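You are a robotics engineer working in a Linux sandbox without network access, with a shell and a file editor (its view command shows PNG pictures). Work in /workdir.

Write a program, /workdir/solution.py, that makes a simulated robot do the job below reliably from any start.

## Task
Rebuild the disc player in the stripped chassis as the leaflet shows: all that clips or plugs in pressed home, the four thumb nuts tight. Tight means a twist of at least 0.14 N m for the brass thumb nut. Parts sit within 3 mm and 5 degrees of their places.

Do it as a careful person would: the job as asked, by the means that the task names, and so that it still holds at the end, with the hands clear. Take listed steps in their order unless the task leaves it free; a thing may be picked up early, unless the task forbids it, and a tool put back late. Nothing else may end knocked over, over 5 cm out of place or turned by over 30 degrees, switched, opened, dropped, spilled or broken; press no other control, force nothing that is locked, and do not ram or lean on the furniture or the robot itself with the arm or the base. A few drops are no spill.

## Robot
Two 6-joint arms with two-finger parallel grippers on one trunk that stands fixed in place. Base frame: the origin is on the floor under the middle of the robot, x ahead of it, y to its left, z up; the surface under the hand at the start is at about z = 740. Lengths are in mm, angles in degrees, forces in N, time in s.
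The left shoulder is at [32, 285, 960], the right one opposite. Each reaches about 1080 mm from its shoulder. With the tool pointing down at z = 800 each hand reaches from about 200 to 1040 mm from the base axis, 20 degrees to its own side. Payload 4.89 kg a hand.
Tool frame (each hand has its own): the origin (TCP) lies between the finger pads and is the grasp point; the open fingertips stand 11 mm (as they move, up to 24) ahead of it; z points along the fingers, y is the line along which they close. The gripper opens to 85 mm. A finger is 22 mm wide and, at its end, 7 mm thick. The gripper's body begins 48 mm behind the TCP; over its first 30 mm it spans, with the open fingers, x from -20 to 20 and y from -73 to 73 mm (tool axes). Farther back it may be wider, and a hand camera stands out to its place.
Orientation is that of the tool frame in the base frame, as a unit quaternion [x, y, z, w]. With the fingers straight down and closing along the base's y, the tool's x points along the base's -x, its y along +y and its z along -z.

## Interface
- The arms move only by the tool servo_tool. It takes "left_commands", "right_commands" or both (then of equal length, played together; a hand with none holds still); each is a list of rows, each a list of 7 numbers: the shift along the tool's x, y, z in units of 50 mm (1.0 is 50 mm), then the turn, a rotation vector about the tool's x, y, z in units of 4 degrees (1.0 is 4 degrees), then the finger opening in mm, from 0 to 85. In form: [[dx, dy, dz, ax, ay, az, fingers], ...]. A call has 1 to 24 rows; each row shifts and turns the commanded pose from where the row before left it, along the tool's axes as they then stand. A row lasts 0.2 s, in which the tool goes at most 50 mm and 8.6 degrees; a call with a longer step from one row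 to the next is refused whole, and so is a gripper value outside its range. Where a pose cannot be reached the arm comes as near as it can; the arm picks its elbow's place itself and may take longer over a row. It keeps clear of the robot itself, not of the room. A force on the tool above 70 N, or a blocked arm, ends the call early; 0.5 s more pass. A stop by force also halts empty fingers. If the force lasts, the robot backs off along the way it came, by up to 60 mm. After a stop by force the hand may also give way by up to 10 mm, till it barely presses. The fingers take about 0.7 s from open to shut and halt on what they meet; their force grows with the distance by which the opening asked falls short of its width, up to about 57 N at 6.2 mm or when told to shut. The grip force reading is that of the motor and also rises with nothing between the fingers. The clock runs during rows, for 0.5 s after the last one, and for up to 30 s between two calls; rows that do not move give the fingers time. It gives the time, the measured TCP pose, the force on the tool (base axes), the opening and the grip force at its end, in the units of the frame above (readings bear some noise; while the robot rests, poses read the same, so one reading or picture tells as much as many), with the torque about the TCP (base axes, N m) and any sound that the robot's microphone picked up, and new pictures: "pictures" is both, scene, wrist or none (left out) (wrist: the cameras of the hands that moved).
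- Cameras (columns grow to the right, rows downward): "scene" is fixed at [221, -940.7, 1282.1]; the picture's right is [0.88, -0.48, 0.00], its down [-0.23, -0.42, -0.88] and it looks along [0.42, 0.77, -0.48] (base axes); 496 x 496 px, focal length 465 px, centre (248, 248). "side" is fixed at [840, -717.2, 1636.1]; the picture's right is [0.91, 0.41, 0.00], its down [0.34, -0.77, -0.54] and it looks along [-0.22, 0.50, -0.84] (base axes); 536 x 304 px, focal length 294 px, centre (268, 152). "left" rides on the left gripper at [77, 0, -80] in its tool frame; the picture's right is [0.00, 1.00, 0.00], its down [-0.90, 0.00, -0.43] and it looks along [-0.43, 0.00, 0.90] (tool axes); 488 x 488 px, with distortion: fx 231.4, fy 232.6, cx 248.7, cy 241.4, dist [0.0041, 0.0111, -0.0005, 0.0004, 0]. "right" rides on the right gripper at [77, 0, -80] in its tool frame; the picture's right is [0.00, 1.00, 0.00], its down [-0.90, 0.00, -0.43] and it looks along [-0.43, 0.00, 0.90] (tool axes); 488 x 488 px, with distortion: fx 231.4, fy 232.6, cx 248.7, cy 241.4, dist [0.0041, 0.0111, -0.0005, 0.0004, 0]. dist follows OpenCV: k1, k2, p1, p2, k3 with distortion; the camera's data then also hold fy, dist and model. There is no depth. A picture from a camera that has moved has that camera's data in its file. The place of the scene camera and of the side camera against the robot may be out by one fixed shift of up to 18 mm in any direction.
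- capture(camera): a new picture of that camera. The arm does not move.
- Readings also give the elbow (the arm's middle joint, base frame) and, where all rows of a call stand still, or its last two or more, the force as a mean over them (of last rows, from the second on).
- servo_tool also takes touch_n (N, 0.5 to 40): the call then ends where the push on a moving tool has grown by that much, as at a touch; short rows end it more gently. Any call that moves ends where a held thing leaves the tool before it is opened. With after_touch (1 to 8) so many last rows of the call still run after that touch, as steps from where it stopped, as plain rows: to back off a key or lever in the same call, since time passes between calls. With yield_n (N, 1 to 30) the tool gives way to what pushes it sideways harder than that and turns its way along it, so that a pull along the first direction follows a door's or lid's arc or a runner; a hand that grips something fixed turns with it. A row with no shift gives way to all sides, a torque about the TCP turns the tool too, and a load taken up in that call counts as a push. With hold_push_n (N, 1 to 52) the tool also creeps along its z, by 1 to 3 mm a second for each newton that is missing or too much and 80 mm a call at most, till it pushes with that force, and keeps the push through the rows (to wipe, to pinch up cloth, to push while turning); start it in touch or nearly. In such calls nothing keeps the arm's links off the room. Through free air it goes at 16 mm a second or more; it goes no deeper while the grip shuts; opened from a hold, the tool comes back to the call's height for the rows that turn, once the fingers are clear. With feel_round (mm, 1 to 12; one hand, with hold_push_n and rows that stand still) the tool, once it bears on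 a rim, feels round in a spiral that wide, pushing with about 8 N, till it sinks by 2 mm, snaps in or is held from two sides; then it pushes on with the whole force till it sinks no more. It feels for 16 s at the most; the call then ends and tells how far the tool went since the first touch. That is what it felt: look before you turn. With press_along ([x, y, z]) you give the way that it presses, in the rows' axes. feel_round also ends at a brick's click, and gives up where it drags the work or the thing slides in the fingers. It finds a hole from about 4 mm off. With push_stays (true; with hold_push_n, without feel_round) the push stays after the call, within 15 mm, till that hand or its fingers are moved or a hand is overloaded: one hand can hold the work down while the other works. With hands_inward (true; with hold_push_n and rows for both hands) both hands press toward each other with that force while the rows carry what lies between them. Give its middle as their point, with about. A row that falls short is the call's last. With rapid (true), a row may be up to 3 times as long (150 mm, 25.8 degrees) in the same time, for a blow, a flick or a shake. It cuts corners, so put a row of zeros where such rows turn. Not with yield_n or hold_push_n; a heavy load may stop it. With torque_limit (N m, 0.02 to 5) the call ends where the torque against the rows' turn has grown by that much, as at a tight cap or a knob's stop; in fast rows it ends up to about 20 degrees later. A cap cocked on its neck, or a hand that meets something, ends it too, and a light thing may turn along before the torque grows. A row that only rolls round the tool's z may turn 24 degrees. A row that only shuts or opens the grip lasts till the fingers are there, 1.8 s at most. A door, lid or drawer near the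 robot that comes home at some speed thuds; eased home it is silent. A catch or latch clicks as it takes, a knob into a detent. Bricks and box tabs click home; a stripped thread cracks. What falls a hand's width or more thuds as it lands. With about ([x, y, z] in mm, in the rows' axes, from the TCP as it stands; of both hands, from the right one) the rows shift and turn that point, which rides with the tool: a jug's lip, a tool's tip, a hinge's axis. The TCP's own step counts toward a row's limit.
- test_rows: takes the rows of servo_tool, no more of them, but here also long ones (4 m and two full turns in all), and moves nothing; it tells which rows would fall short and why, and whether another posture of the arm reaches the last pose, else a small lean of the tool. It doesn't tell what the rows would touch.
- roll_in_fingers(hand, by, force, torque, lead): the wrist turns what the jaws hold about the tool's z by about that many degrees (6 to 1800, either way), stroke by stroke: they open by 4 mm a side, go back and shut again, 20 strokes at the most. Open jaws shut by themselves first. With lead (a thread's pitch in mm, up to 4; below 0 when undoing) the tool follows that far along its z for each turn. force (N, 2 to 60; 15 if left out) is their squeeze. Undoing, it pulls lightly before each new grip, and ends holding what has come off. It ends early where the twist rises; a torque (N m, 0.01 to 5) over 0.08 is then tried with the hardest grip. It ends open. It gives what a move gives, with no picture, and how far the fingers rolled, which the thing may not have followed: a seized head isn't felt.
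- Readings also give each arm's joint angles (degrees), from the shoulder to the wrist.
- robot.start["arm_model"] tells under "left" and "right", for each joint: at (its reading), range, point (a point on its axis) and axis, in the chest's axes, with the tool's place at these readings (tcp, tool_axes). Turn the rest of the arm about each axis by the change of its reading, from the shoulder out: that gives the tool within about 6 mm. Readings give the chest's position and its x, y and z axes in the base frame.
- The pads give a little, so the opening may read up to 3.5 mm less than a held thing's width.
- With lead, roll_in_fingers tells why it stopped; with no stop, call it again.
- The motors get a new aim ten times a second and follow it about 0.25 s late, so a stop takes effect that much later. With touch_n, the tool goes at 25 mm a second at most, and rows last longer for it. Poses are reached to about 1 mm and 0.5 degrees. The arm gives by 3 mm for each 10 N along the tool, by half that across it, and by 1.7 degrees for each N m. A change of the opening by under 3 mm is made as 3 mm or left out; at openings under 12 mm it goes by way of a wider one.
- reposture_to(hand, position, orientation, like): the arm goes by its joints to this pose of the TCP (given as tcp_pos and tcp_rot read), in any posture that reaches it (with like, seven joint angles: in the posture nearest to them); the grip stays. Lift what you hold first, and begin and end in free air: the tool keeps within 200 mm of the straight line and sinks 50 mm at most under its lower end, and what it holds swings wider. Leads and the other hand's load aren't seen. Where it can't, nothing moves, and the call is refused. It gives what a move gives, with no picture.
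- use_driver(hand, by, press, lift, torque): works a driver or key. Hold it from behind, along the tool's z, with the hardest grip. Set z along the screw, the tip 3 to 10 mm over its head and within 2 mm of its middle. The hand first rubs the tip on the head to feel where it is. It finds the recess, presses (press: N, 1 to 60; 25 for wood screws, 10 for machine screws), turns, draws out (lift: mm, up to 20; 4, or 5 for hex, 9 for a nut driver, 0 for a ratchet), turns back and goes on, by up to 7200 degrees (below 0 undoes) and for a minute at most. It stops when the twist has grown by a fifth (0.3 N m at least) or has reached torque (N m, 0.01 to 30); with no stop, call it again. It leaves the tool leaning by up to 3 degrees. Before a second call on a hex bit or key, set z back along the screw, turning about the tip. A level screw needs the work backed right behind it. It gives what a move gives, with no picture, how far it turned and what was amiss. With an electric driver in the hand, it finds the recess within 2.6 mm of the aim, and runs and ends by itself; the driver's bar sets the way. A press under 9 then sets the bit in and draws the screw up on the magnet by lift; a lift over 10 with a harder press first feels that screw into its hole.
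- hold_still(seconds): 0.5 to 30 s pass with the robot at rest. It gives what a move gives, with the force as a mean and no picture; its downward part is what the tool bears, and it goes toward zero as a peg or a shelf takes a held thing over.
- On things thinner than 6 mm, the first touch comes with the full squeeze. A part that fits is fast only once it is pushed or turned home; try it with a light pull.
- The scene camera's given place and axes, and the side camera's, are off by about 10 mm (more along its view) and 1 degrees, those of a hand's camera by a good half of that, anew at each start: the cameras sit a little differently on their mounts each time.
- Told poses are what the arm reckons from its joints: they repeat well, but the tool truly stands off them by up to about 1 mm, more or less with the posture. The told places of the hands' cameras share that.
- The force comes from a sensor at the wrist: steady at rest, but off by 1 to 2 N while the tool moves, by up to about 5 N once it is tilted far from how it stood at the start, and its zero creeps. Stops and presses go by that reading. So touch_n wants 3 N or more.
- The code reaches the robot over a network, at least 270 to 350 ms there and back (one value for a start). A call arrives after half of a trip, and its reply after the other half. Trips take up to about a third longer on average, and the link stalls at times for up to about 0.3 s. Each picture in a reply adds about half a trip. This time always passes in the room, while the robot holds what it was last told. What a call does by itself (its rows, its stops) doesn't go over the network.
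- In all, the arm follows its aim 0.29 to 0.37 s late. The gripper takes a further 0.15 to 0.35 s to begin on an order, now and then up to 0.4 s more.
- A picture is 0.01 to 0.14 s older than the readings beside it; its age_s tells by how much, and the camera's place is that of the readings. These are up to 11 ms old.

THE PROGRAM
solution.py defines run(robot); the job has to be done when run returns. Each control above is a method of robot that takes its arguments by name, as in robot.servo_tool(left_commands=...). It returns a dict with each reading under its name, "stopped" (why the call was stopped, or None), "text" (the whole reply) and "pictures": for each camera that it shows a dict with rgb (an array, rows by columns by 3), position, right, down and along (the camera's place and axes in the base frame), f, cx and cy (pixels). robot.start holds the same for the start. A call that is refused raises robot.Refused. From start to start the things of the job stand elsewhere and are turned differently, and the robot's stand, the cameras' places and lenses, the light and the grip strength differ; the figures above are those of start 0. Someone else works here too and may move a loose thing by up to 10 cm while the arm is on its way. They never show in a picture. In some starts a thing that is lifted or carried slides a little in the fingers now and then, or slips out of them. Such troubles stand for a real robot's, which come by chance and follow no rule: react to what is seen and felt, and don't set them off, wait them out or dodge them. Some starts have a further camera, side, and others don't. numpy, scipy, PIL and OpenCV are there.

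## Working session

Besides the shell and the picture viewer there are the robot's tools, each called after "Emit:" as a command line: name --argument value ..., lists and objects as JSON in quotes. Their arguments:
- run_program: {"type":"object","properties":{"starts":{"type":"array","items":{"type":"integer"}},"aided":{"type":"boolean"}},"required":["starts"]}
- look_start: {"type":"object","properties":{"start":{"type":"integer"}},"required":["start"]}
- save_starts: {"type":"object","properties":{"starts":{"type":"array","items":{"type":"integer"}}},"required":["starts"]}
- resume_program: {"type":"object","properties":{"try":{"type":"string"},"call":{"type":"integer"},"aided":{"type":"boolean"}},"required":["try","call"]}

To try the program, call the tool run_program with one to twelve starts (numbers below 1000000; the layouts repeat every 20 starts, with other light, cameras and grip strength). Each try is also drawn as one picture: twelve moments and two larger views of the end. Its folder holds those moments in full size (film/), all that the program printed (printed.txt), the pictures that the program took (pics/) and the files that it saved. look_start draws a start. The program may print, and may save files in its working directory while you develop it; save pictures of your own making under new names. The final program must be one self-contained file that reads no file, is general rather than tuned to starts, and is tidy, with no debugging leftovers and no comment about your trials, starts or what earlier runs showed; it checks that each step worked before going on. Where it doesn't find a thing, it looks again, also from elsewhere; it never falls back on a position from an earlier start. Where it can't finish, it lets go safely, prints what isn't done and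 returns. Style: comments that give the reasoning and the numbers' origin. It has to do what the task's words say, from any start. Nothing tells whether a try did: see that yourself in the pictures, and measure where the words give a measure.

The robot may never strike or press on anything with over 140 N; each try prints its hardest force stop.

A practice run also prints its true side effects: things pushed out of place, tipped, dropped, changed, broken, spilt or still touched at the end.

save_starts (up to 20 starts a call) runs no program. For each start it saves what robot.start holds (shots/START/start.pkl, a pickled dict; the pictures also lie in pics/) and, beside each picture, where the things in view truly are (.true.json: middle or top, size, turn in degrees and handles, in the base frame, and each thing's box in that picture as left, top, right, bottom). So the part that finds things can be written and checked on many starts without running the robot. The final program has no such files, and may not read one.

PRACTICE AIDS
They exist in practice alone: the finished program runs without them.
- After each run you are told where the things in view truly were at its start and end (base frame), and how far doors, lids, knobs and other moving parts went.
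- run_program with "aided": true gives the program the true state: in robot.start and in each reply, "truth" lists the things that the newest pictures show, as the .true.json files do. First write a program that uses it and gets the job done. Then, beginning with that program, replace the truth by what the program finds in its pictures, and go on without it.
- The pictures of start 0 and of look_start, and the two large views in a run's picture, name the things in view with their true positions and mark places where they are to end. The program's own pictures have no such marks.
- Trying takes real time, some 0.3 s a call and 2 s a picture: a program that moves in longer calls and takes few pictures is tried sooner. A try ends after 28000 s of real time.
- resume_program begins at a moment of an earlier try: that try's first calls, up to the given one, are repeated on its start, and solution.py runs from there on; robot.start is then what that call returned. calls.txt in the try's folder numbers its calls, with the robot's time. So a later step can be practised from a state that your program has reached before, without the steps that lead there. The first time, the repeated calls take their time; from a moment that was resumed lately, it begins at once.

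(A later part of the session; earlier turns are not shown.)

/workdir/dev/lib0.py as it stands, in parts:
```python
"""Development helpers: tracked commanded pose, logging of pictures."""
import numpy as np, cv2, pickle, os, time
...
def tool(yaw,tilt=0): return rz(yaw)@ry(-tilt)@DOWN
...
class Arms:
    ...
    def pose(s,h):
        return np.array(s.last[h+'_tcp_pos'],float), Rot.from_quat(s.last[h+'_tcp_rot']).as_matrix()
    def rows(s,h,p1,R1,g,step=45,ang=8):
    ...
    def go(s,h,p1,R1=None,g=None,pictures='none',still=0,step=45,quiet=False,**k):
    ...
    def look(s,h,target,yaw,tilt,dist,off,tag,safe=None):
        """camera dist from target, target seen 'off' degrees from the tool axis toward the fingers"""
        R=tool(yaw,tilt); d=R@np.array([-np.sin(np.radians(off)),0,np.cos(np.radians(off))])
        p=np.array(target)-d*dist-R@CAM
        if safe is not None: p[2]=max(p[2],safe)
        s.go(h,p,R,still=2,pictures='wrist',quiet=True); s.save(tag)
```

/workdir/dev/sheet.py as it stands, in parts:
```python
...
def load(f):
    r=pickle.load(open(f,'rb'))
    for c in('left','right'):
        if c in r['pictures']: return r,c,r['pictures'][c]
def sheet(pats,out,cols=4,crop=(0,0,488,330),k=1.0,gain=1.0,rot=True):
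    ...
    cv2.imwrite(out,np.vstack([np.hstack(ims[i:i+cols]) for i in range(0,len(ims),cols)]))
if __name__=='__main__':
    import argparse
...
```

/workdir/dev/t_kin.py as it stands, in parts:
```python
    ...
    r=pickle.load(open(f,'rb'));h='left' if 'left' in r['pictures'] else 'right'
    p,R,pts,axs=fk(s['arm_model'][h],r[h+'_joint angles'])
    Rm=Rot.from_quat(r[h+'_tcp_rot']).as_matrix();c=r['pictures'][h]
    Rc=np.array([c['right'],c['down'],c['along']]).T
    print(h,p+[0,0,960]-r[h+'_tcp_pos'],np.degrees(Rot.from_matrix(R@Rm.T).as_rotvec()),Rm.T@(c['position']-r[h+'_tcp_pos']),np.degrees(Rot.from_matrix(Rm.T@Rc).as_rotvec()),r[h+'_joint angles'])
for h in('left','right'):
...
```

View /workdir/view/a.png

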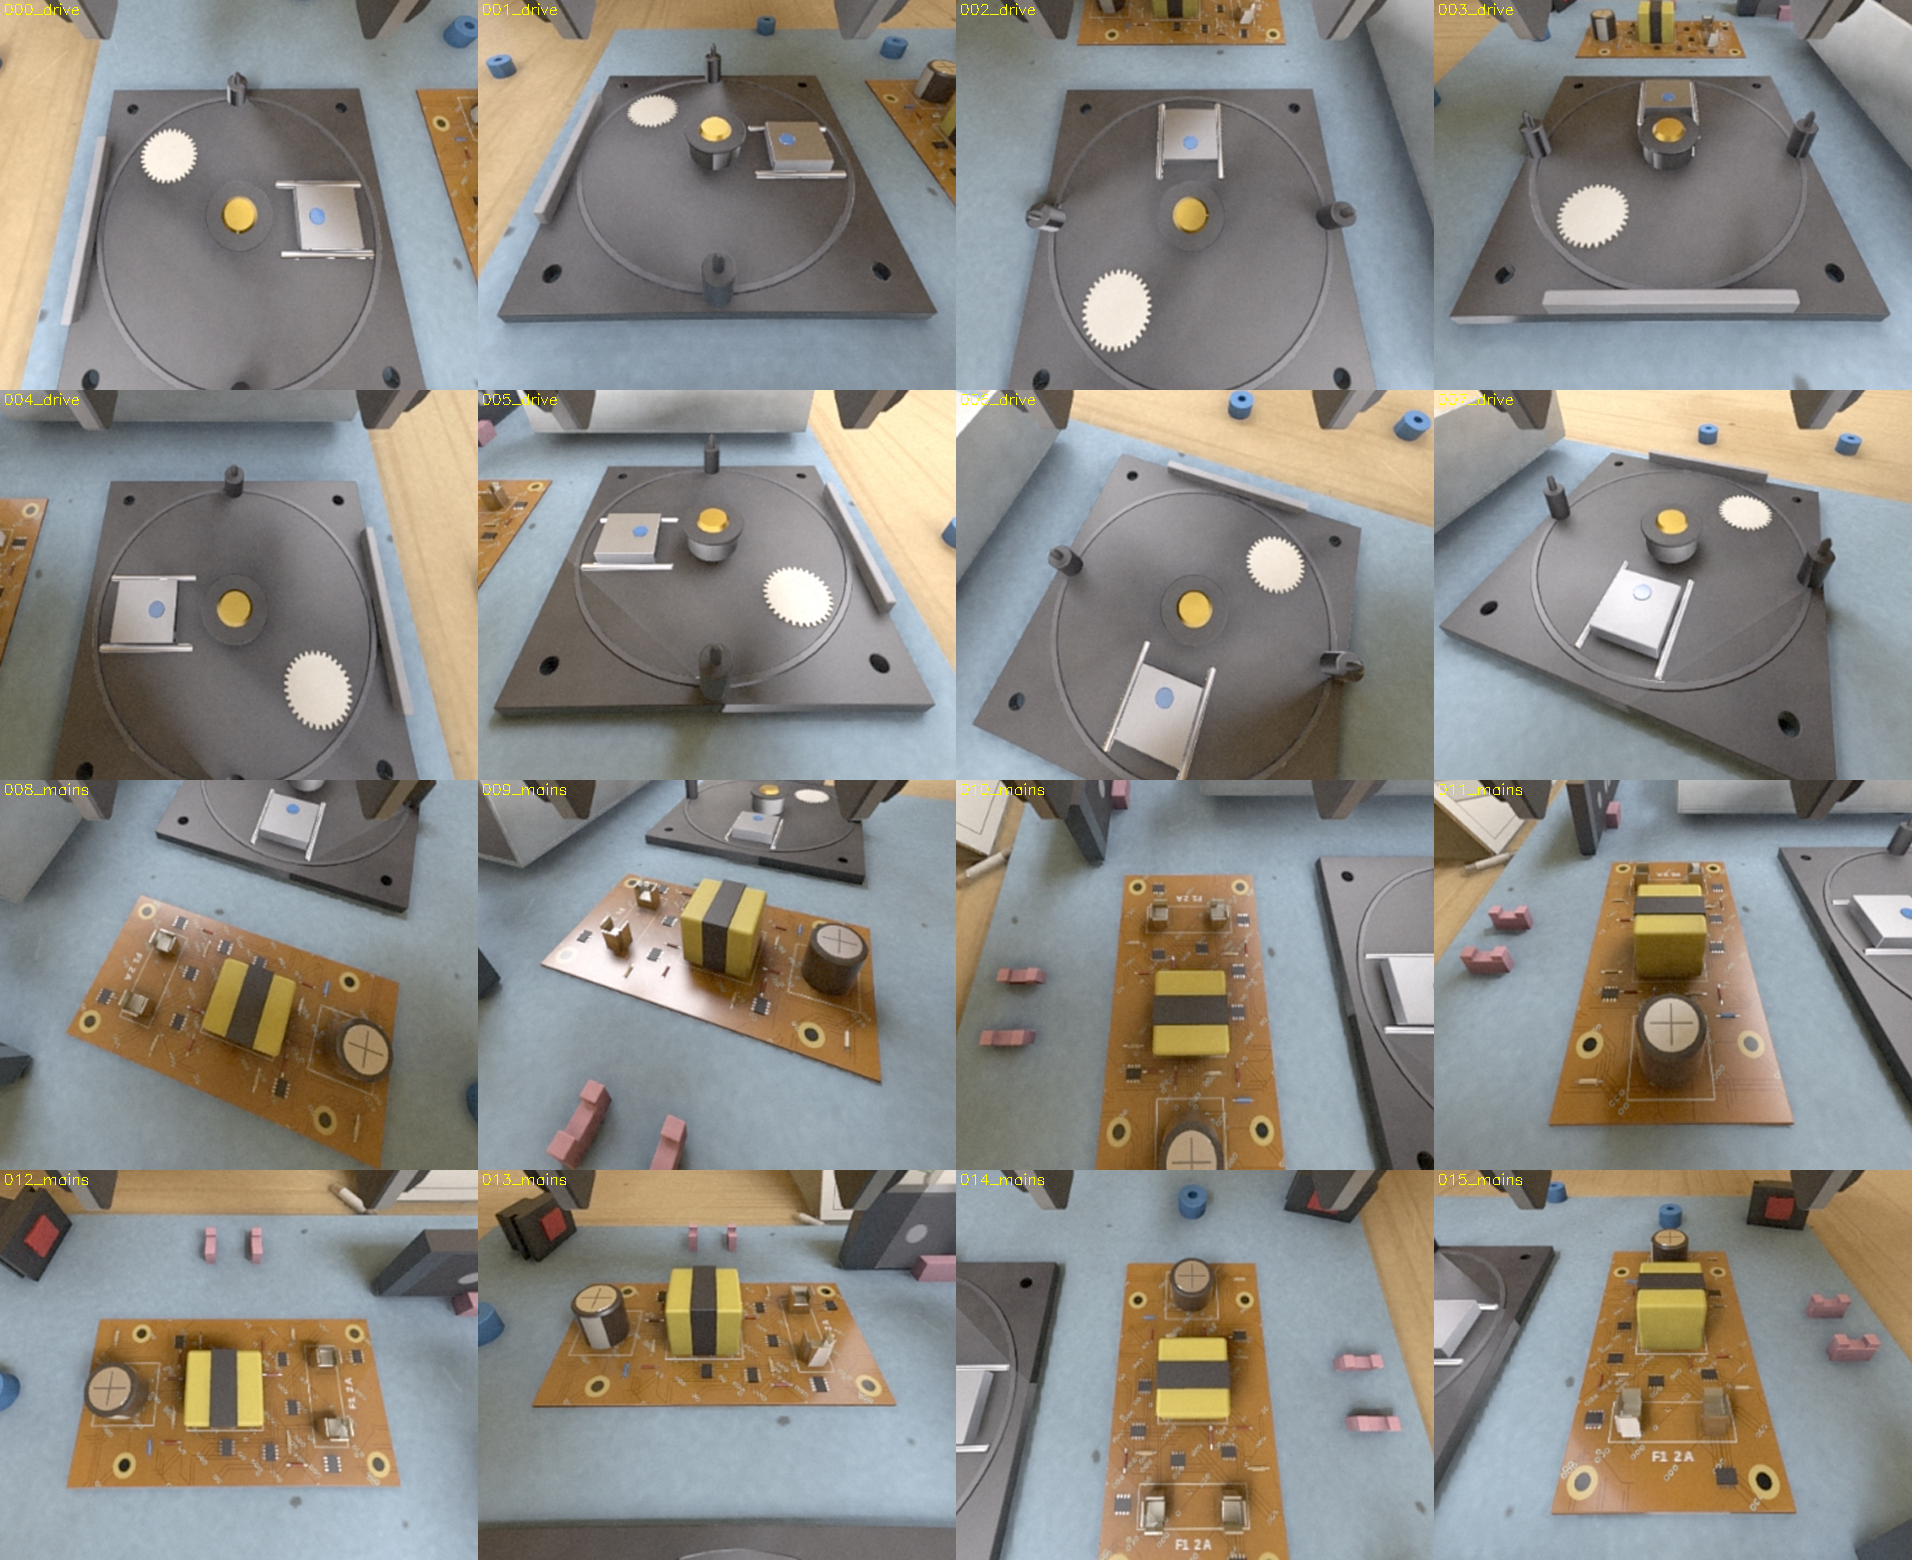

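View /workdir/view/b.png

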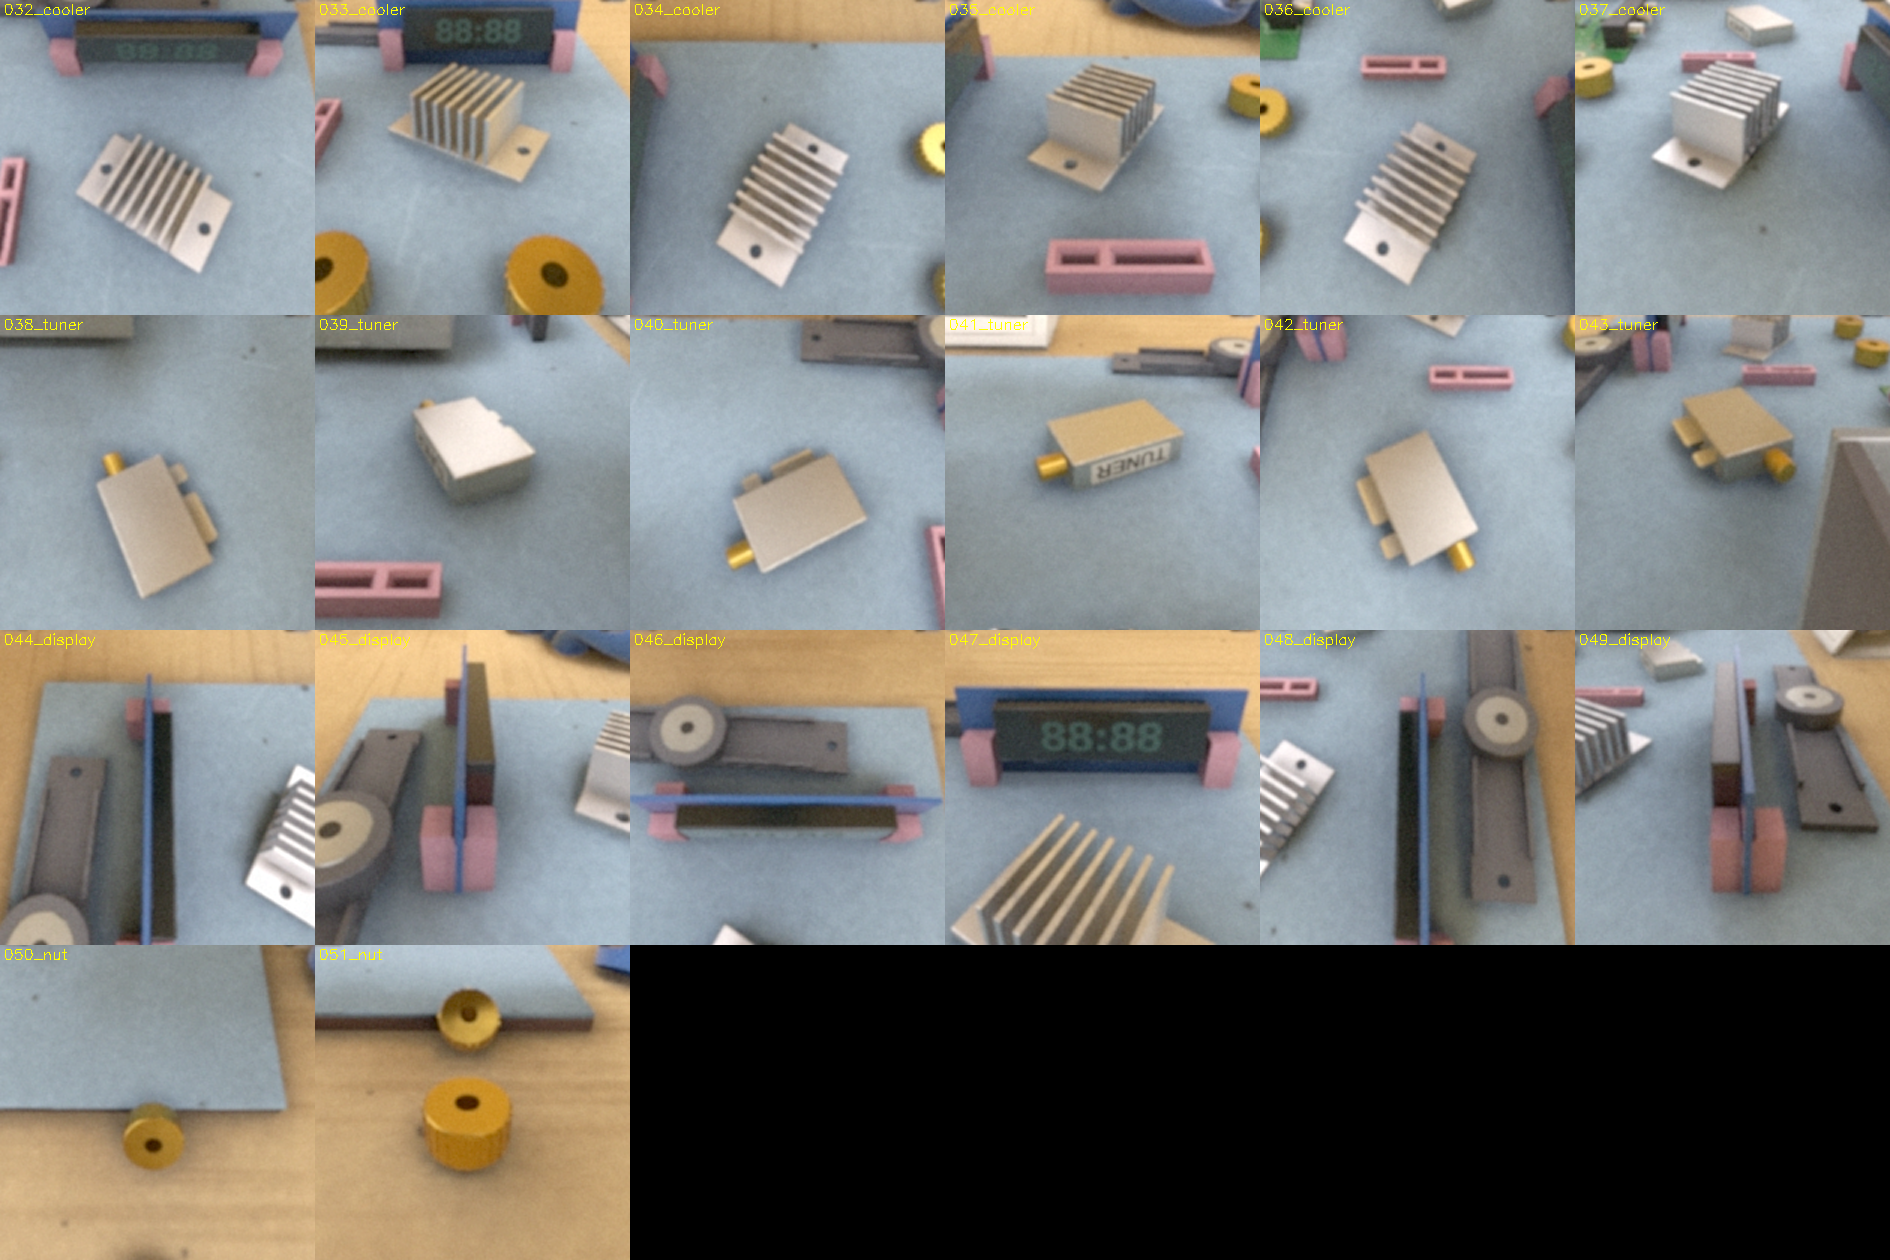

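```bash
cd /workdir && rm runs/004_start16/log/028_fuse.pkl; python3 dev/sheet.py 'runs/004_start16/log/*switch*' -c 6 -k 2.0 -b 180,120,310,270 -g 1.8
```

```text
(no output)
```

View /workdir/view/a.png

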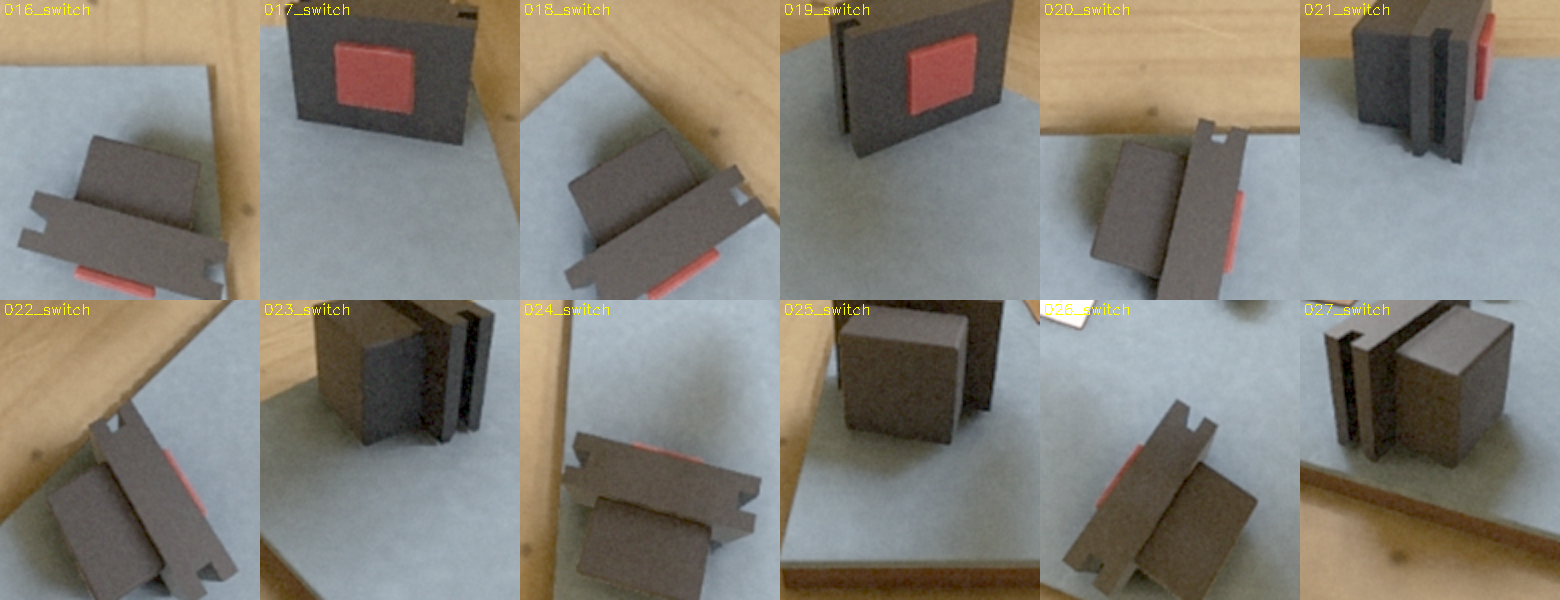

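```bash
cd /workdir && cat > solution.py <<'E'
import sys; sys.path.insert(0,'/workdir/dev')
from lib0 import *
def run(robot):
    a=Arms(robot); t0=time.time()
    C=np.array([577,-75,748.])
    def orbit(h,c,name,views,safe):
        for yaw,tilt,d in views:
            a.look(h,c,yaw,tilt,d,8 if tilt==0 else 25,name,safe=safe)
        a.go(h,np.r_[a.cmd[h][0][:2],safe+30],quiet=True)
    a.go('left',[480,330,1000],tool(0))
    h='right'
    a.go('right',[560,-300,900],tool(0))
    for y in(-130,0,130):
        for x in(-55,45):
            a.look(h,C+[x,y,15],0,0,140,8,'chas',safe=830)
    orbit(h,C+[95,135,45],'notch',[(0,15,130),(30,15,130)],830)
    orbit(h,C+[-90,172,35],'slotL',[(90,0,100),(90,25,120),(40,25,120)],830)
    orbit(h,C+[-80,-172,35],'slotR',[(-90,0,100),(-90,25,120),(-40,25,120),(0,0,100),(0,25,120),(-130,20,120)],830)
    orbit(h,C+[-70,-65,25],'guide',[(-90,0,110),(0,25,120),(70,25,120),(70,0,110)],830)
    orbit(h,C+[-45,55,20],'stud',[(60,25,130),(0,35,130)],830)
    a.go('right',[700,-400,880],tool(0))
    orbit(h,[794,-505,755],'display',[(-58,0,115),(-58,30,125),(32,0,115),(32,30,125),(-148,0,115),(-148,30,125)],800)
    orbit(h,[655,-438,754],'tuner',[(-103,0,95),(-103,35,115),(-13,35,115),(77,35,115),(-13,0,95)],800)
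    orbit(h,[669,-324,758],'cooler',[(-65,0,100),(-65,35,120),(-5,0,100)],805)
    orbit(h,[780,-400,755],'bridge',[(-60,0,130),(-60,30,135),(-130,0,130),(-130,25,135)],805)
    print([t for t in a.last['truth']][-3:])
    orbit(h,[424,-496,746],'nut',[(-60,0,90),(-60,45,118)],775)
    # the left gripper seen by the right camera
    a.go('right',[520,-250,1000],tool(0))
    a.go('left',[560,130,960],tool(0))
    for yaw in(90,0):
        for g in(85,30,5):
            a.go('left',[560,130,960],tool(yaw),g=g,still=5); 
            a.look('right',[560,130,1010],90,45,300,10,'grip')
    print(time.time()-t0)
E
```

```text
(no output)
```

Emit:
run_program --starts '[0]' --aided true

```text
start 0: the program ran to its end; ended at 205 s after 71 calls; force stops 0; side effects: none; picture: runs/005_start0/film.png
truly, at the start (base frame, mm): stripped player chassis middle [577.0, -75.0, 777.0], turned -90.0 degrees; mains switch block middle [701.0, 339.0, 762.0], turned 77.0 degrees; blue rubber damper middle [298.0, 323.0, 746.0], turned 168.0 degrees; blue rubber damper middle [307.0, 283.0, 746.0], turned -122.0 degrees; blue rubber damper middle [760.0, 185.0, 754.0], turned -33.0 degrees; blue rubber damper middle [602.0, 374.0, 747.0], turned -180.0 degrees; black disc drive middle [516.0, 212.0, 764.0], turned -16.0 degrees; blue display board middle [794.0, -505.0, 751.0], turned -58.0 degrees; black front panel middle [734.0, -35.0, 771.0], turned -90.0 degrees; brown mains board middle [684.0, 215.0, 762.0], turned 0.0 degrees; green decoder board middle [550.0, -337.0, 762.0], turned -90.0 degrees; white ceramic fuse middle [808.0, 297.0, 743.0], turned -143.0 degrees; finned cooler middle [669.0, -324.0, 758.0], turned 25.0 degrees; tuner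 module middle [655.0, -438.0, 754.0], turned 167.0 degrees; brass thumb nut middle [515.0, -410.0, 754.0], turned -179.0 degrees; brass thumb nut middle [609.0, -477.0, 754.0], turned 46.0 degrees
truly, at the end (base frame, mm): stripped player chassis middle [577.0, -75.0, 777.0], turned -90.0 degrees; mains switch block middle [701.0, 339.0, 762.0], turned 77.0 degrees; blue rubber damper middle [298.0, 323.0, 746.0], turned 168.0 degrees; blue rubber damper middle [307.0, 283.0, 746.0], turned -122.0 degrees; blue rubber damper middle [760.0, 185.0, 754.0], turned -33.0 degrees; blue rubber damper middle [602.0, 374.0, 747.0], turned -180.0 degrees; black disc drive middle [516.0, 212.0, 764.0], turned -16.0 degrees; blue display board middle [794.0, -505.0, 751.0], turned -58.0 degrees; black front panel middle [734.0, -35.0, 771.0], turned -90.0 degrees; brown mains board middle [684.0, 215.0, 762.0], turned 0.0 degrees; green decoder board middle [550.0, -337.0, 762.0], turned -90.0 degrees; white ceramic fuse middle [808.0, 297.0, 743.0], turned -143.0 degrees; finned cooler middle [669.0, -324.0, 758.0], turned 25.0 degrees; tuner module middle [655.0, -438.0, 754.0], turned 167.0 degrees; brass thumb nut middle [515.0, -410.0, 754.0], turned -179.0 degrees; brass thumb nut middle [609.0, -477.0, 754.0], turned 46.0 degrees
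left aim [ 480.  330. 1000.] err [-0.3 -0.4 -0.2] [-0.11 -0.23  0.11] F [0.3, -0.1, 0.2] g 85.2  2.1
right aim [ 560. -300.  900.] err [ 0.  -0.2  0.7] [-0.11  0.11  0.11] F [0.0, -1.1, 0.3] g 85.2  4.0
right aim [ 700. -400.  880.] err [-1.5 -0.6  0.3] [ 0.11 -0.11 -0.23] F [-0.2, -0.5, 0.0] g 85.2  85.1
[{'name': 'tuner module', 'centre': [655.0, -438.0, 754.0], 'size': [12.0, 51.0, 33.0], 'yaw': 167.0, 'tilt': 90, 'foot_top_z': [748.0, 760.0]}, {'name': 'brass thumb nut', 'centre': [515.0, -410.0, 754.0], 'size': [19.0, 19.0, 13.0], 'yaw': -179.0, 'tilt': 0, 'foot_top_z': [748.0, 761.0]}, {'name': 'brass thumb nut', 'centre': [609.0, -477.0, 754.0], 'size': [19.0, 19.0, 13.0], 'yaw': 46.0, 'tilt': 0, 'foot_top_z': [748.0, 761.0]}]
right aim [ 520. -250. 1000.] err [-0.6  0.   0. ] [-0.11  0.   -0.46] F [-0.2, -1.1, 0.5] g 85.2  168.4
left aim [560. 130. 960.] err [-0.6 -0.7 -0.3] [0.11 0.11 0.11] F [0.0, 0.0, -0.5] g 85.2  170.5
left aim [560. 130. 960.] err [-0.2 -0.1  0. ] [-0.08  0.08 -0.16] F [-0.1, 0.5, 0.4] g 85.2  174.9
left aim [560. 130. 960.] err [-0.2 -0.1 -0.1] [-0.08  0.08 -0.16] F [-0.4, 0.2, 0.0] g 29.6  182.9
left aim [560. 130. 960.] err [-0.2 -0.1 -0.1] [-0.08  0.08 -0.16] F [-0.3, 0.4, 0.6] g 5.2  187.4
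left aim [560. 130. 960.] err [-0.4 -0.3 -0.1] [-0.11  0.    0.23] F [-0.3, 0.1, -0.5] g 84.8  193.6
left aim [560. 130. 960.] err [-0.4 -0.3 -0.1] [-0.11  0.    0.23] F [-0.2, 0.2, 0.2] g 30.0  198.7
left aim [560. 130. 960.] err [-0.4 -0.3 -0.1] [-0.11  0.    0.23] F [-0.1, 0.3, 0.1] g 6.0  203.3
160.14843201637268
```

```bash
cd /workdir
python3 dev/sheet.py 'runs/005_start0/log/00[0-5]*' -c 3 -k 1.25 -b 20,30,468,330 -g 1.3;  python3 dev/sheet.py 'runs/005_start0/log/*notch*' 'runs/005_start0/log/*slot*' 'runs/005_start0/log/*guide*'  -c 5 -k 1.6 -b 130,60,360,290 -g 1.4 -o view/b.png
```

```text
(no output)
```

View /workdir/view/a.png

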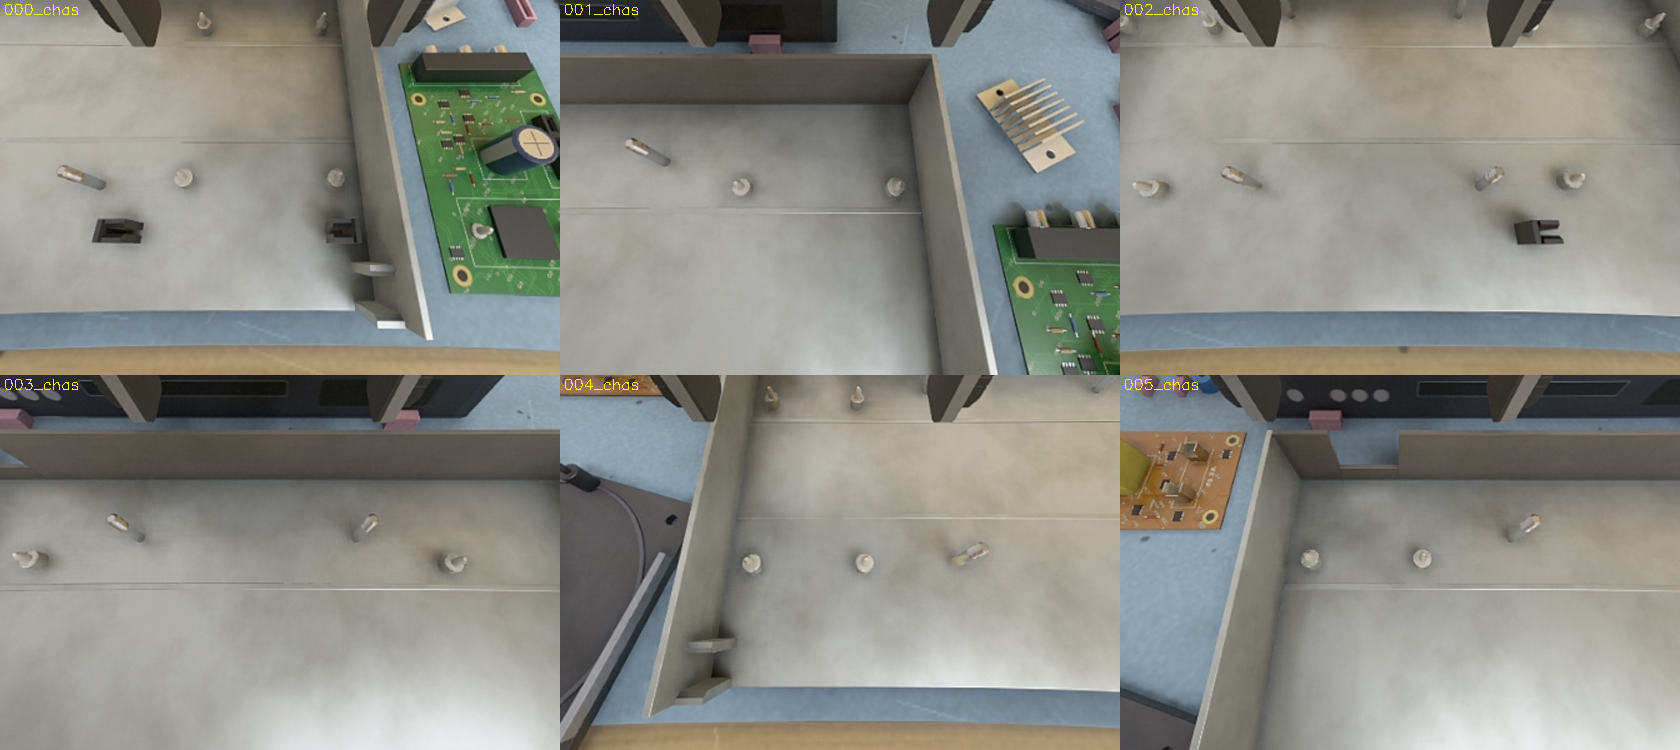

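View /workdir/view/b.png

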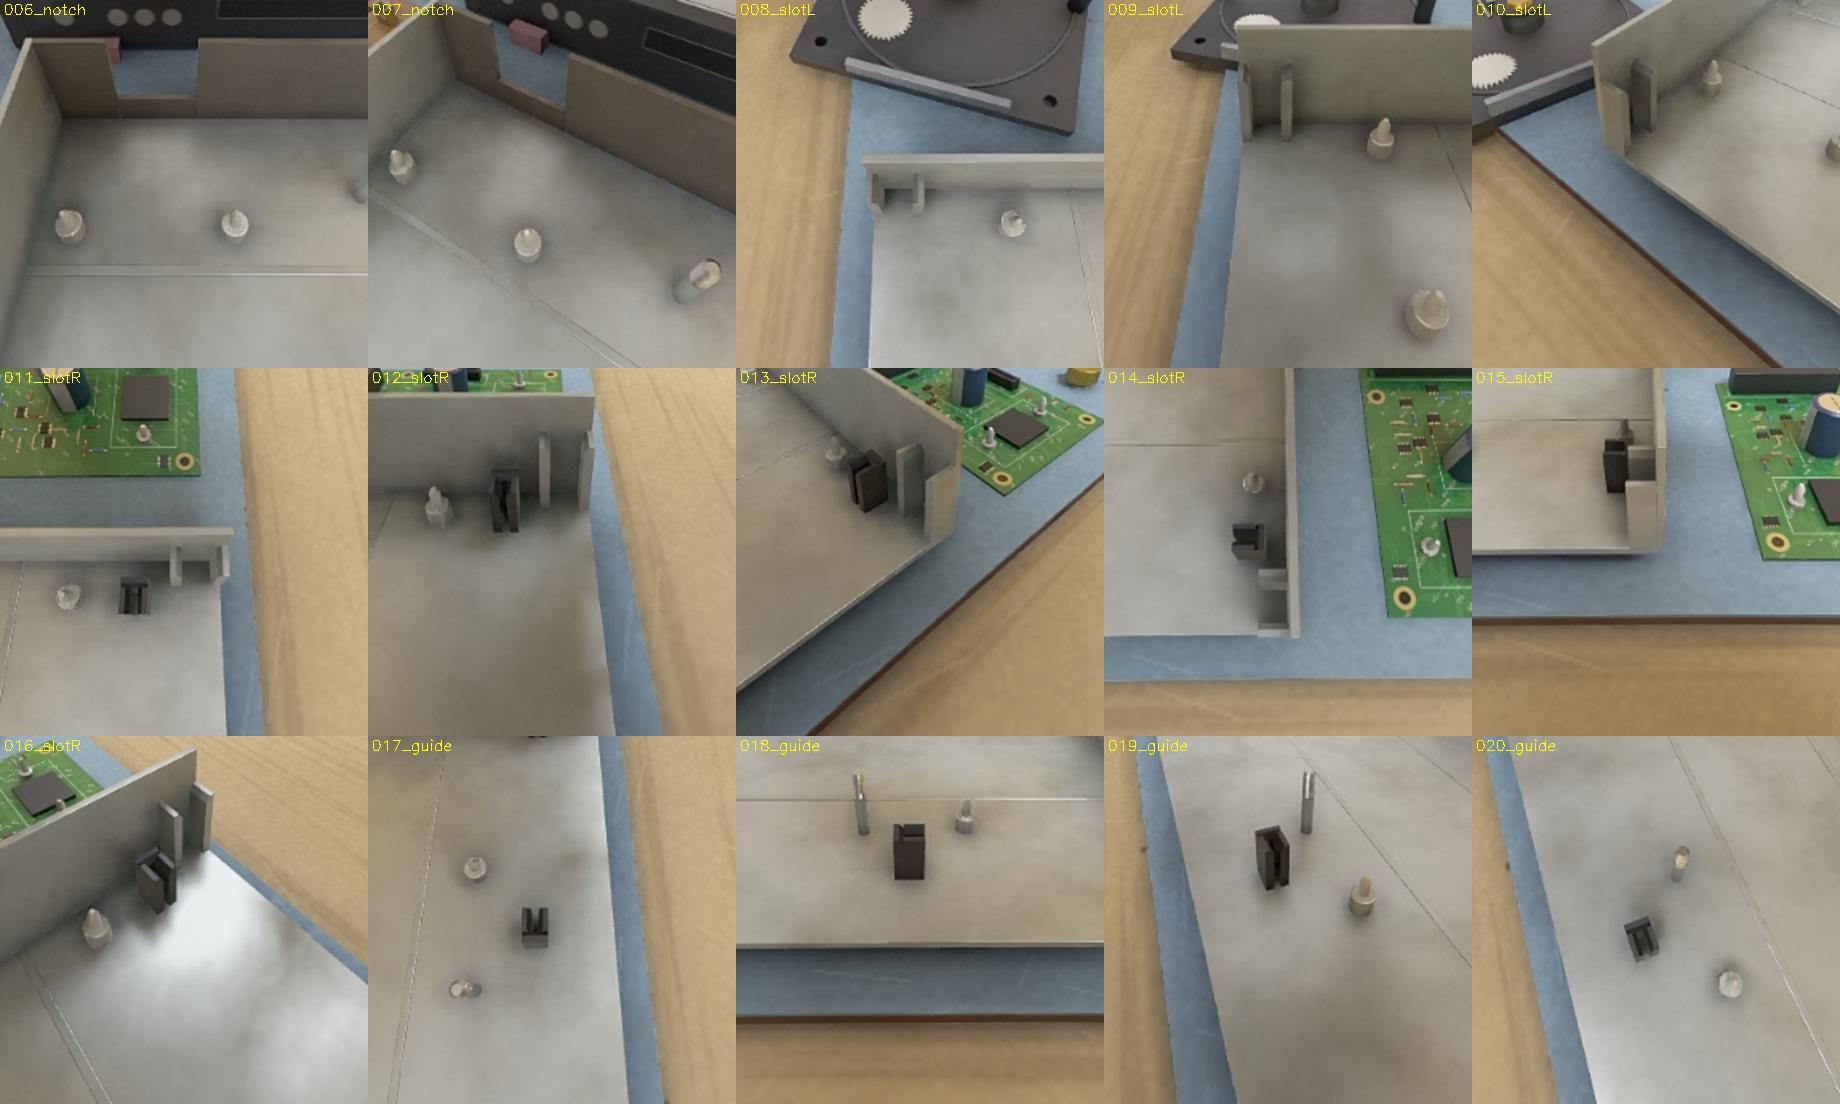

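```bash
cd /workdir && cat > dev/ba.py <<'E'
"""Offline bundle adjustment of logged wrist pictures -> refined camera poses (for model building)."""
import pickle,glob,sys,numpy as np,cv2,itertools
from scipy.spatial.transform import Rotation as Rot
from scipy.optimize import least_squares
from scipy.sparse import lil_matrix
np.set_printoptions(precision=2,suppress=True,linewidth=170)
def K(c): return np.array([[c['f'],0,c['cx']],[0,c['fy'],c['cy']],[0,0,1.]])
def run(pat,h,out):
    V=[]
    sift=cv2.SIFT_create(contrastThreshold=0.012)
    for f in sorted(glob.glob(pat)):
        r=pickle.load(open(f,'rb'))
        if h not in r['pictures'] or 'grip' in f or 'room' in f: continue
        c=r['pictures'][h]
        g=cv2.cvtColor(c['rgb'],cv2.COLOR_RGB2GRAY); m=np.full(g.shape,255,np.uint8); m[285:]=0; m[285:420,185:315]=255
        kp,de=sift.detectAndCompute(g,m)
        px=np.array([k.pt for k in kp])-0.25
        n=cv2.undistortPointsIter(px[:,None],K(c),c['dist'],None,None,(3,30,1e-9))[:,0]
        Rc=np.array([c['right'],c['down'],c['along']]).T; u,_,vt=np.linalg.svd(Rc); Rc=u@vt
        V.append(dict(name=f.split('/')[-1][:-4],c=c,n=n,px=px,de=de,R=Rc,p=np.array(c['position']),tcp=np.array(r[h+'_tcp_pos']),q=r[h+'_joint angles']))
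    bf=cv2.BFMatcher(); par={}
    def find(a):
        while par.setdefault(a,a)!=a: a=par[a]
        return a
    for i,j in itertools.combinations(range(len(V)),2):
        a,b=V[i],V[j]
        if np.linalg.norm(a['p']-b['p'])>220: continue
        ms=[m for m,m2 in bf.knnMatch(a['de'],b['de'],k=2) if m.distance<0.72*m2.distance]
        for m in ms:
            da=a['R']@np.r_[a['n'][m.queryIdx],1]; db=b['R']@np.r_[b['n'][m.trainIdx],1]
            t=np.linalg.lstsq(np.c_[da,-db],b['p']-a['p'],rcond=None)[0]
            X=a['p']+t[0]*da; Y=b['p']+t[1]*db
            if np.linalg.norm(X-Y)<12 and 720<X[2]<830 and 50<t[0]<300 and 50<t[1]<300: par[find((i,m.queryIdx))]=find((j,m.trainIdx))
    tr={}
    for a in list(par): tr.setdefault(find(a),[]).append(a)
    tr=[t for t in tr.values() if len({i for i,_ in t})==len(t) and len(t)>=3]
    def tri(t):
        A=np.zeros((3,3));b=np.zeros(3)
        for i,k in t:
            d=V[i]['R']@np.r_[V[i]['n'][k],1];d/=np.linalg.norm(d);M=np.eye(3)-np.outer(d,d);A+=M;b+=M@V[i]['p']
        return np.linalg.solve(A,b)
    X0=np.array([tri(t) for t in tr]); vi=np.array([i for t in tr for i,k in t]); pi=np.array([j for j,t in enumerate(tr) for _ in t]); ob=np.array([V[i]['n'][k] for t in tr for i,k in t])
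    print(len(V),'views',len(tr),'tracks',len(ob),'obs')
    R0=np.array([v['R'] for v in V]);P0=np.array([v['p'] for v in V]);nv=len(V)
    def cams(x):
        d=x[10:10+6*nv].reshape(-1,6)
        return Rot.from_rotvec(d[:,3:]/1e3).as_matrix()@R0@Rot.from_rotvec(x[3:6]/1e3).as_matrix(),P0+R0@x[:3]+d[:,:3]
    def proj(x):
        R,P=cams(x); X=x[10+6*nv:].reshape(-1,3)
        q=np.einsum('nji,nj->ni',R[vi],X[pi]-P[vi]); q=q[:,:2]/q[:,2:]
        return (q*(1+x[6]/1e3+x[9]/1e3*(q**2).sum(1,keepdims=True))+x[7:9]/231-ob)*231
    x=np.r_[np.zeros(10+6*nv),X0.ravel()]
    import scipy.sparse as sp, scipy.sparse.linalg as sl
    def solve(x,sp_,sr,si,its):
        pr=np.r_[[1/10]*3,[1/20]*3,[1/si]*4,np.tile([1/sp_]*3+[1/sr]*3,nv)]
        for it in range(its):
            r=proj(x); e=np.linalg.norm(r,axis=1); s=max(0.35,3*0.7**it); w=np.repeat(1/np.sqrt(1+(e/s)**2)/0.3,2); r=r.ravel()
            rows=[];cols=[];vals=[];N=np.arange(len(r))
            for k in range(19):
                d=np.zeros_like(x)
                if k<10: d[k]=1e-3;c=np.full(len(r),k)
                elif k<16: d[10+k-10:10+6*nv:6]=1e-3;c=np.repeat(10+6*vi+k-10,2)
                else: d[10+6*nv+k-16::3]=1e-3;c=np.repeat(10+6*nv+3*pi+k-16,2)
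                rows.append(N);cols.append(c);vals.append((proj(x+d).ravel()-r)*1e3*w)
            J=sp.csr_matrix((np.concatenate(vals),(np.concatenate(rows),np.concatenate(cols))),shape=(len(r),len(x)))
            D=np.r_[pr**2,np.full(len(x)-len(pr),1e-4)]; g=J.T@(r*w); g[:len(pr)]+=pr**2*x[:len(pr)]
            x=x-sl.spsolve((J.T@J+sp.diags(D)).tocsc(),g)
        e=np.linalg.norm(proj(x),axis=1); d=x[10:10+6*nv].reshape(-1,6)
        print('median px',np.median(e).round(3),'mount',x[:3],'mrad',x[3:6],'f,cx,cy,k',x[6:10],'pose sd',d.std(0))
        return x
    x=solve(x,1e-3,1e-3,1e-3,12); x2=solve(x,0.5,1.5,10,10); x=solve(x,0.5,1.5,1e-3,10)
    X=x[10+6*nv:].reshape(-1,3); hz=np.histogram(X[:,2],np.arange(735,765,1.)); print(list(zip(hz[1].astype(int).tolist(),hz[0].tolist())))
    R,P=cams(x)
    pickle.dump({v['name']:dict(R=R[i],p=P[i],rgb=v['c']['rgb'],K=K(v['c']),dist=v['c']['dist'],n=int((vi==i).sum())) for i,v in enumerate(V)},open(out,'wb'))
    return x,V
if __name__=='__main__':
    x,V=run(sys.argv[1],sys.argv[2],sys.argv[3])
E
python3 dev/ba.py 'runs/005_start0/log/*' right dev/v5.pkl; python3 dev/ba.py 'runs/004_start16/log/*' left dev/v4l.pkl; python3 dev/ba.py 'runs/003_start0/log/*' right dev/v3.pkl;  python3 dev/ba.py 'runs/004_start16/log/*' right dev/v4r.pkl
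```

```text
43 views 156 tracks 537 obs
median px 0.212 mount [-4.31 -1.69 -1.07] mrad [-4.65  2.18  0.28] f,cx,cy,k [ 0. -0. -0. -0.] pose sd [0. 0. 0. 0. 0. 0.]
median px 0.143 mount [-4.56 -1.45 -1.92] mrad [-7.92  2.36  1.27] f,cx,cy,k [ 5.47 -0.28  1.01 -0.18] pose sd [0.17 0.15 0.23 0.31 0.29 0.43]
median px 0.14 mount [-4.43 -1.53 -1.02] mrad [-4.39  2.59  1.37] f,cx,cy,k [ 0. -0.  0. -0.] pose sd [0.17 0.15 0.23 0.31 0.28 0.46]
[(735, 0), (736, 0), (737, 2), (738, 3), (739, 21), (740, 38), (741, 7), (742, 1), (743, 0), (744, 0), (745, 1), (746, 2), (747, 6), (748, 6), (749, 12), (750, 5), (751, 1), (752, 1), (753, 0), (754, 3), (755, 5), (756, 5), (757, 1), (758, 1), (759, 2), (760, 1), (761, 1), (762, 1), (763, 2)]
31 views 202 tracks 716 obs
median px 0.303 mount [ 1.86 -3.01 11.34] mrad [ 1.82 -4.47  2.12] f,cx,cy,k [ 0. -0. -0. -0.] pose sd [0. 0. 0. 0. 0. 0.]
median px 0.176 mount [ 1.86 -3.19 11.34] mrad [-1.7  -4.99  1.17] f,cx,cy,k [ 2.28 -0.1   0.79 -3.63] pose sd [0.22 0.23 0.21 0.3  0.33 0.55]
median px 0.185 mount [ 1.91 -3.12 11.47] mrad [ 1.99 -4.95  1.1 ] f,cx,cy,k [ 0. -0. -0. -0.] pose sd [0.22 0.23 0.22 0.33 0.35 0.53]
[(735, 1), (736, 1), (737, 2), (738, 3), (739, 6), (740, 9), (741, 5), (742, 0), (743, 7), (744, 1), (745, 2), (746, 4), (747, 16), (748, 13), (749, 33), (750, 16), (751, 4), (752, 3), (753, 4), (754, 3), (755, 5), (756, 10), (757, 4), (758, 5), (759, 2), (760, 2), (761, 2), (762, 1), (763, 1)]
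7 views 43 tracks 147 obs
median px 0.197 mount [-4.53 -0.25 -6.04] mrad [-5.68  3.73 -2.23] f,cx,cy,k [-0. -0.  0.  0.] pose sd [0. 0. 0. 0. 0. 0.]
median px 0.172 mount [-4.39 -0.51 -3.64] mrad [-1.94  2.11 -0.39] f,cx,cy,k [-1.34 -0.14 -0.15  3.37] pose sd [0.07 0.07 0.15 0.18 0.2  0.35]
median px 0.166 mount [-4.35 -0.8  -4.01] mrad [-4.88  2.49 -0.84] f,cx,cy,k [-0. -0.  0.  0.] pose sd [0.07 0.07 0.13 0.17 0.2  0.36]
[(735, 0), (736, 0), (737, 1), (738, 0), (739, 0), (740, 3), (741, 2), (742, 0), (743, 0), (744, 0), (745, 0), (746, 0), (747, 1), (748, 1), (749, 7), (750, 11), (751, 1), (752, 0), (753, 1), (754, 1), (755, 0), (756, 5), (757, 1), (758, 2), (759, 0), (760, 1), (761, 0), (762, 0), (763, 0)]
21 views 89 tracks 317 obs
median px 0.632 mount [ 1.78 -5.45 -2.96] mrad [-4.61 -5.07 -2.86] f,cx,cy,k [ 0. -0. -0.  0.] pose sd [0. 0. 0. 0. 0. 0.]
median px 0.283 mount [ 1.65 -5.85 -3.05] mrad [-9.6  -3.67 -4.99] f,cx,cy,k [ 4.8  -0.    0.7  -5.26] pose sd [0.29 0.24 0.26 0.31 0.47 0.45]
median px 0.286 mount [ 1.61 -5.47 -2.89] mrad [-4.82 -3.57 -4.53] f,cx,cy,k [ 0.  0. -0. -0.] pose sd [0.28 0.25 0.25 0.33 0.45 0.52]
[(735, 0), (736, 0), (737, 0), (738, 0), (739, 0), (740, 2), (741, 2), (742, 1), (743, 1), (744, 0), (745, 1), (746, 2), (747, 3), (748, 7), (749, 4), (750, 9), (751, 5), (752, 4), (753, 2), (754, 3), (755, 3), (756, 3), (757, 4), (758, 4), (759, 4), (760, 2), (761, 2), (762, 1), (763, 1)]
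```

```bash
cd /workdir && python3 - <<'E'
import sys;sys.path.insert(0,'dev')
from sheet import *
sheet(['runs/005_start0/log/*grip*'],'view/c.png',6,(165,110,335,340),1.8,2.0)
sheet(['runs/005_start0/log/02[345]*','runs/005_start0/log/028*','runs/005_start0/log/*bridge*'],'view/d.png',4,(100,70,400,290),1.53,1.5)
sheet(['runs/005_start0/log/*tuner*','runs/005_start0/log/*nut*'],'view/e.png',7,(175,120,325,290),1.748,1.3)
a,b,c=[cv2.imread(f'view/{k}.png') for k in 'cde'];w=min(a.shape[1],b.shape[1],c.shape[1])
cv2.imwrite('view/a.png',np.vstack([a[:,:w],b[:,:w],c[:,:w]]))
E
```

```text
(no output)
```

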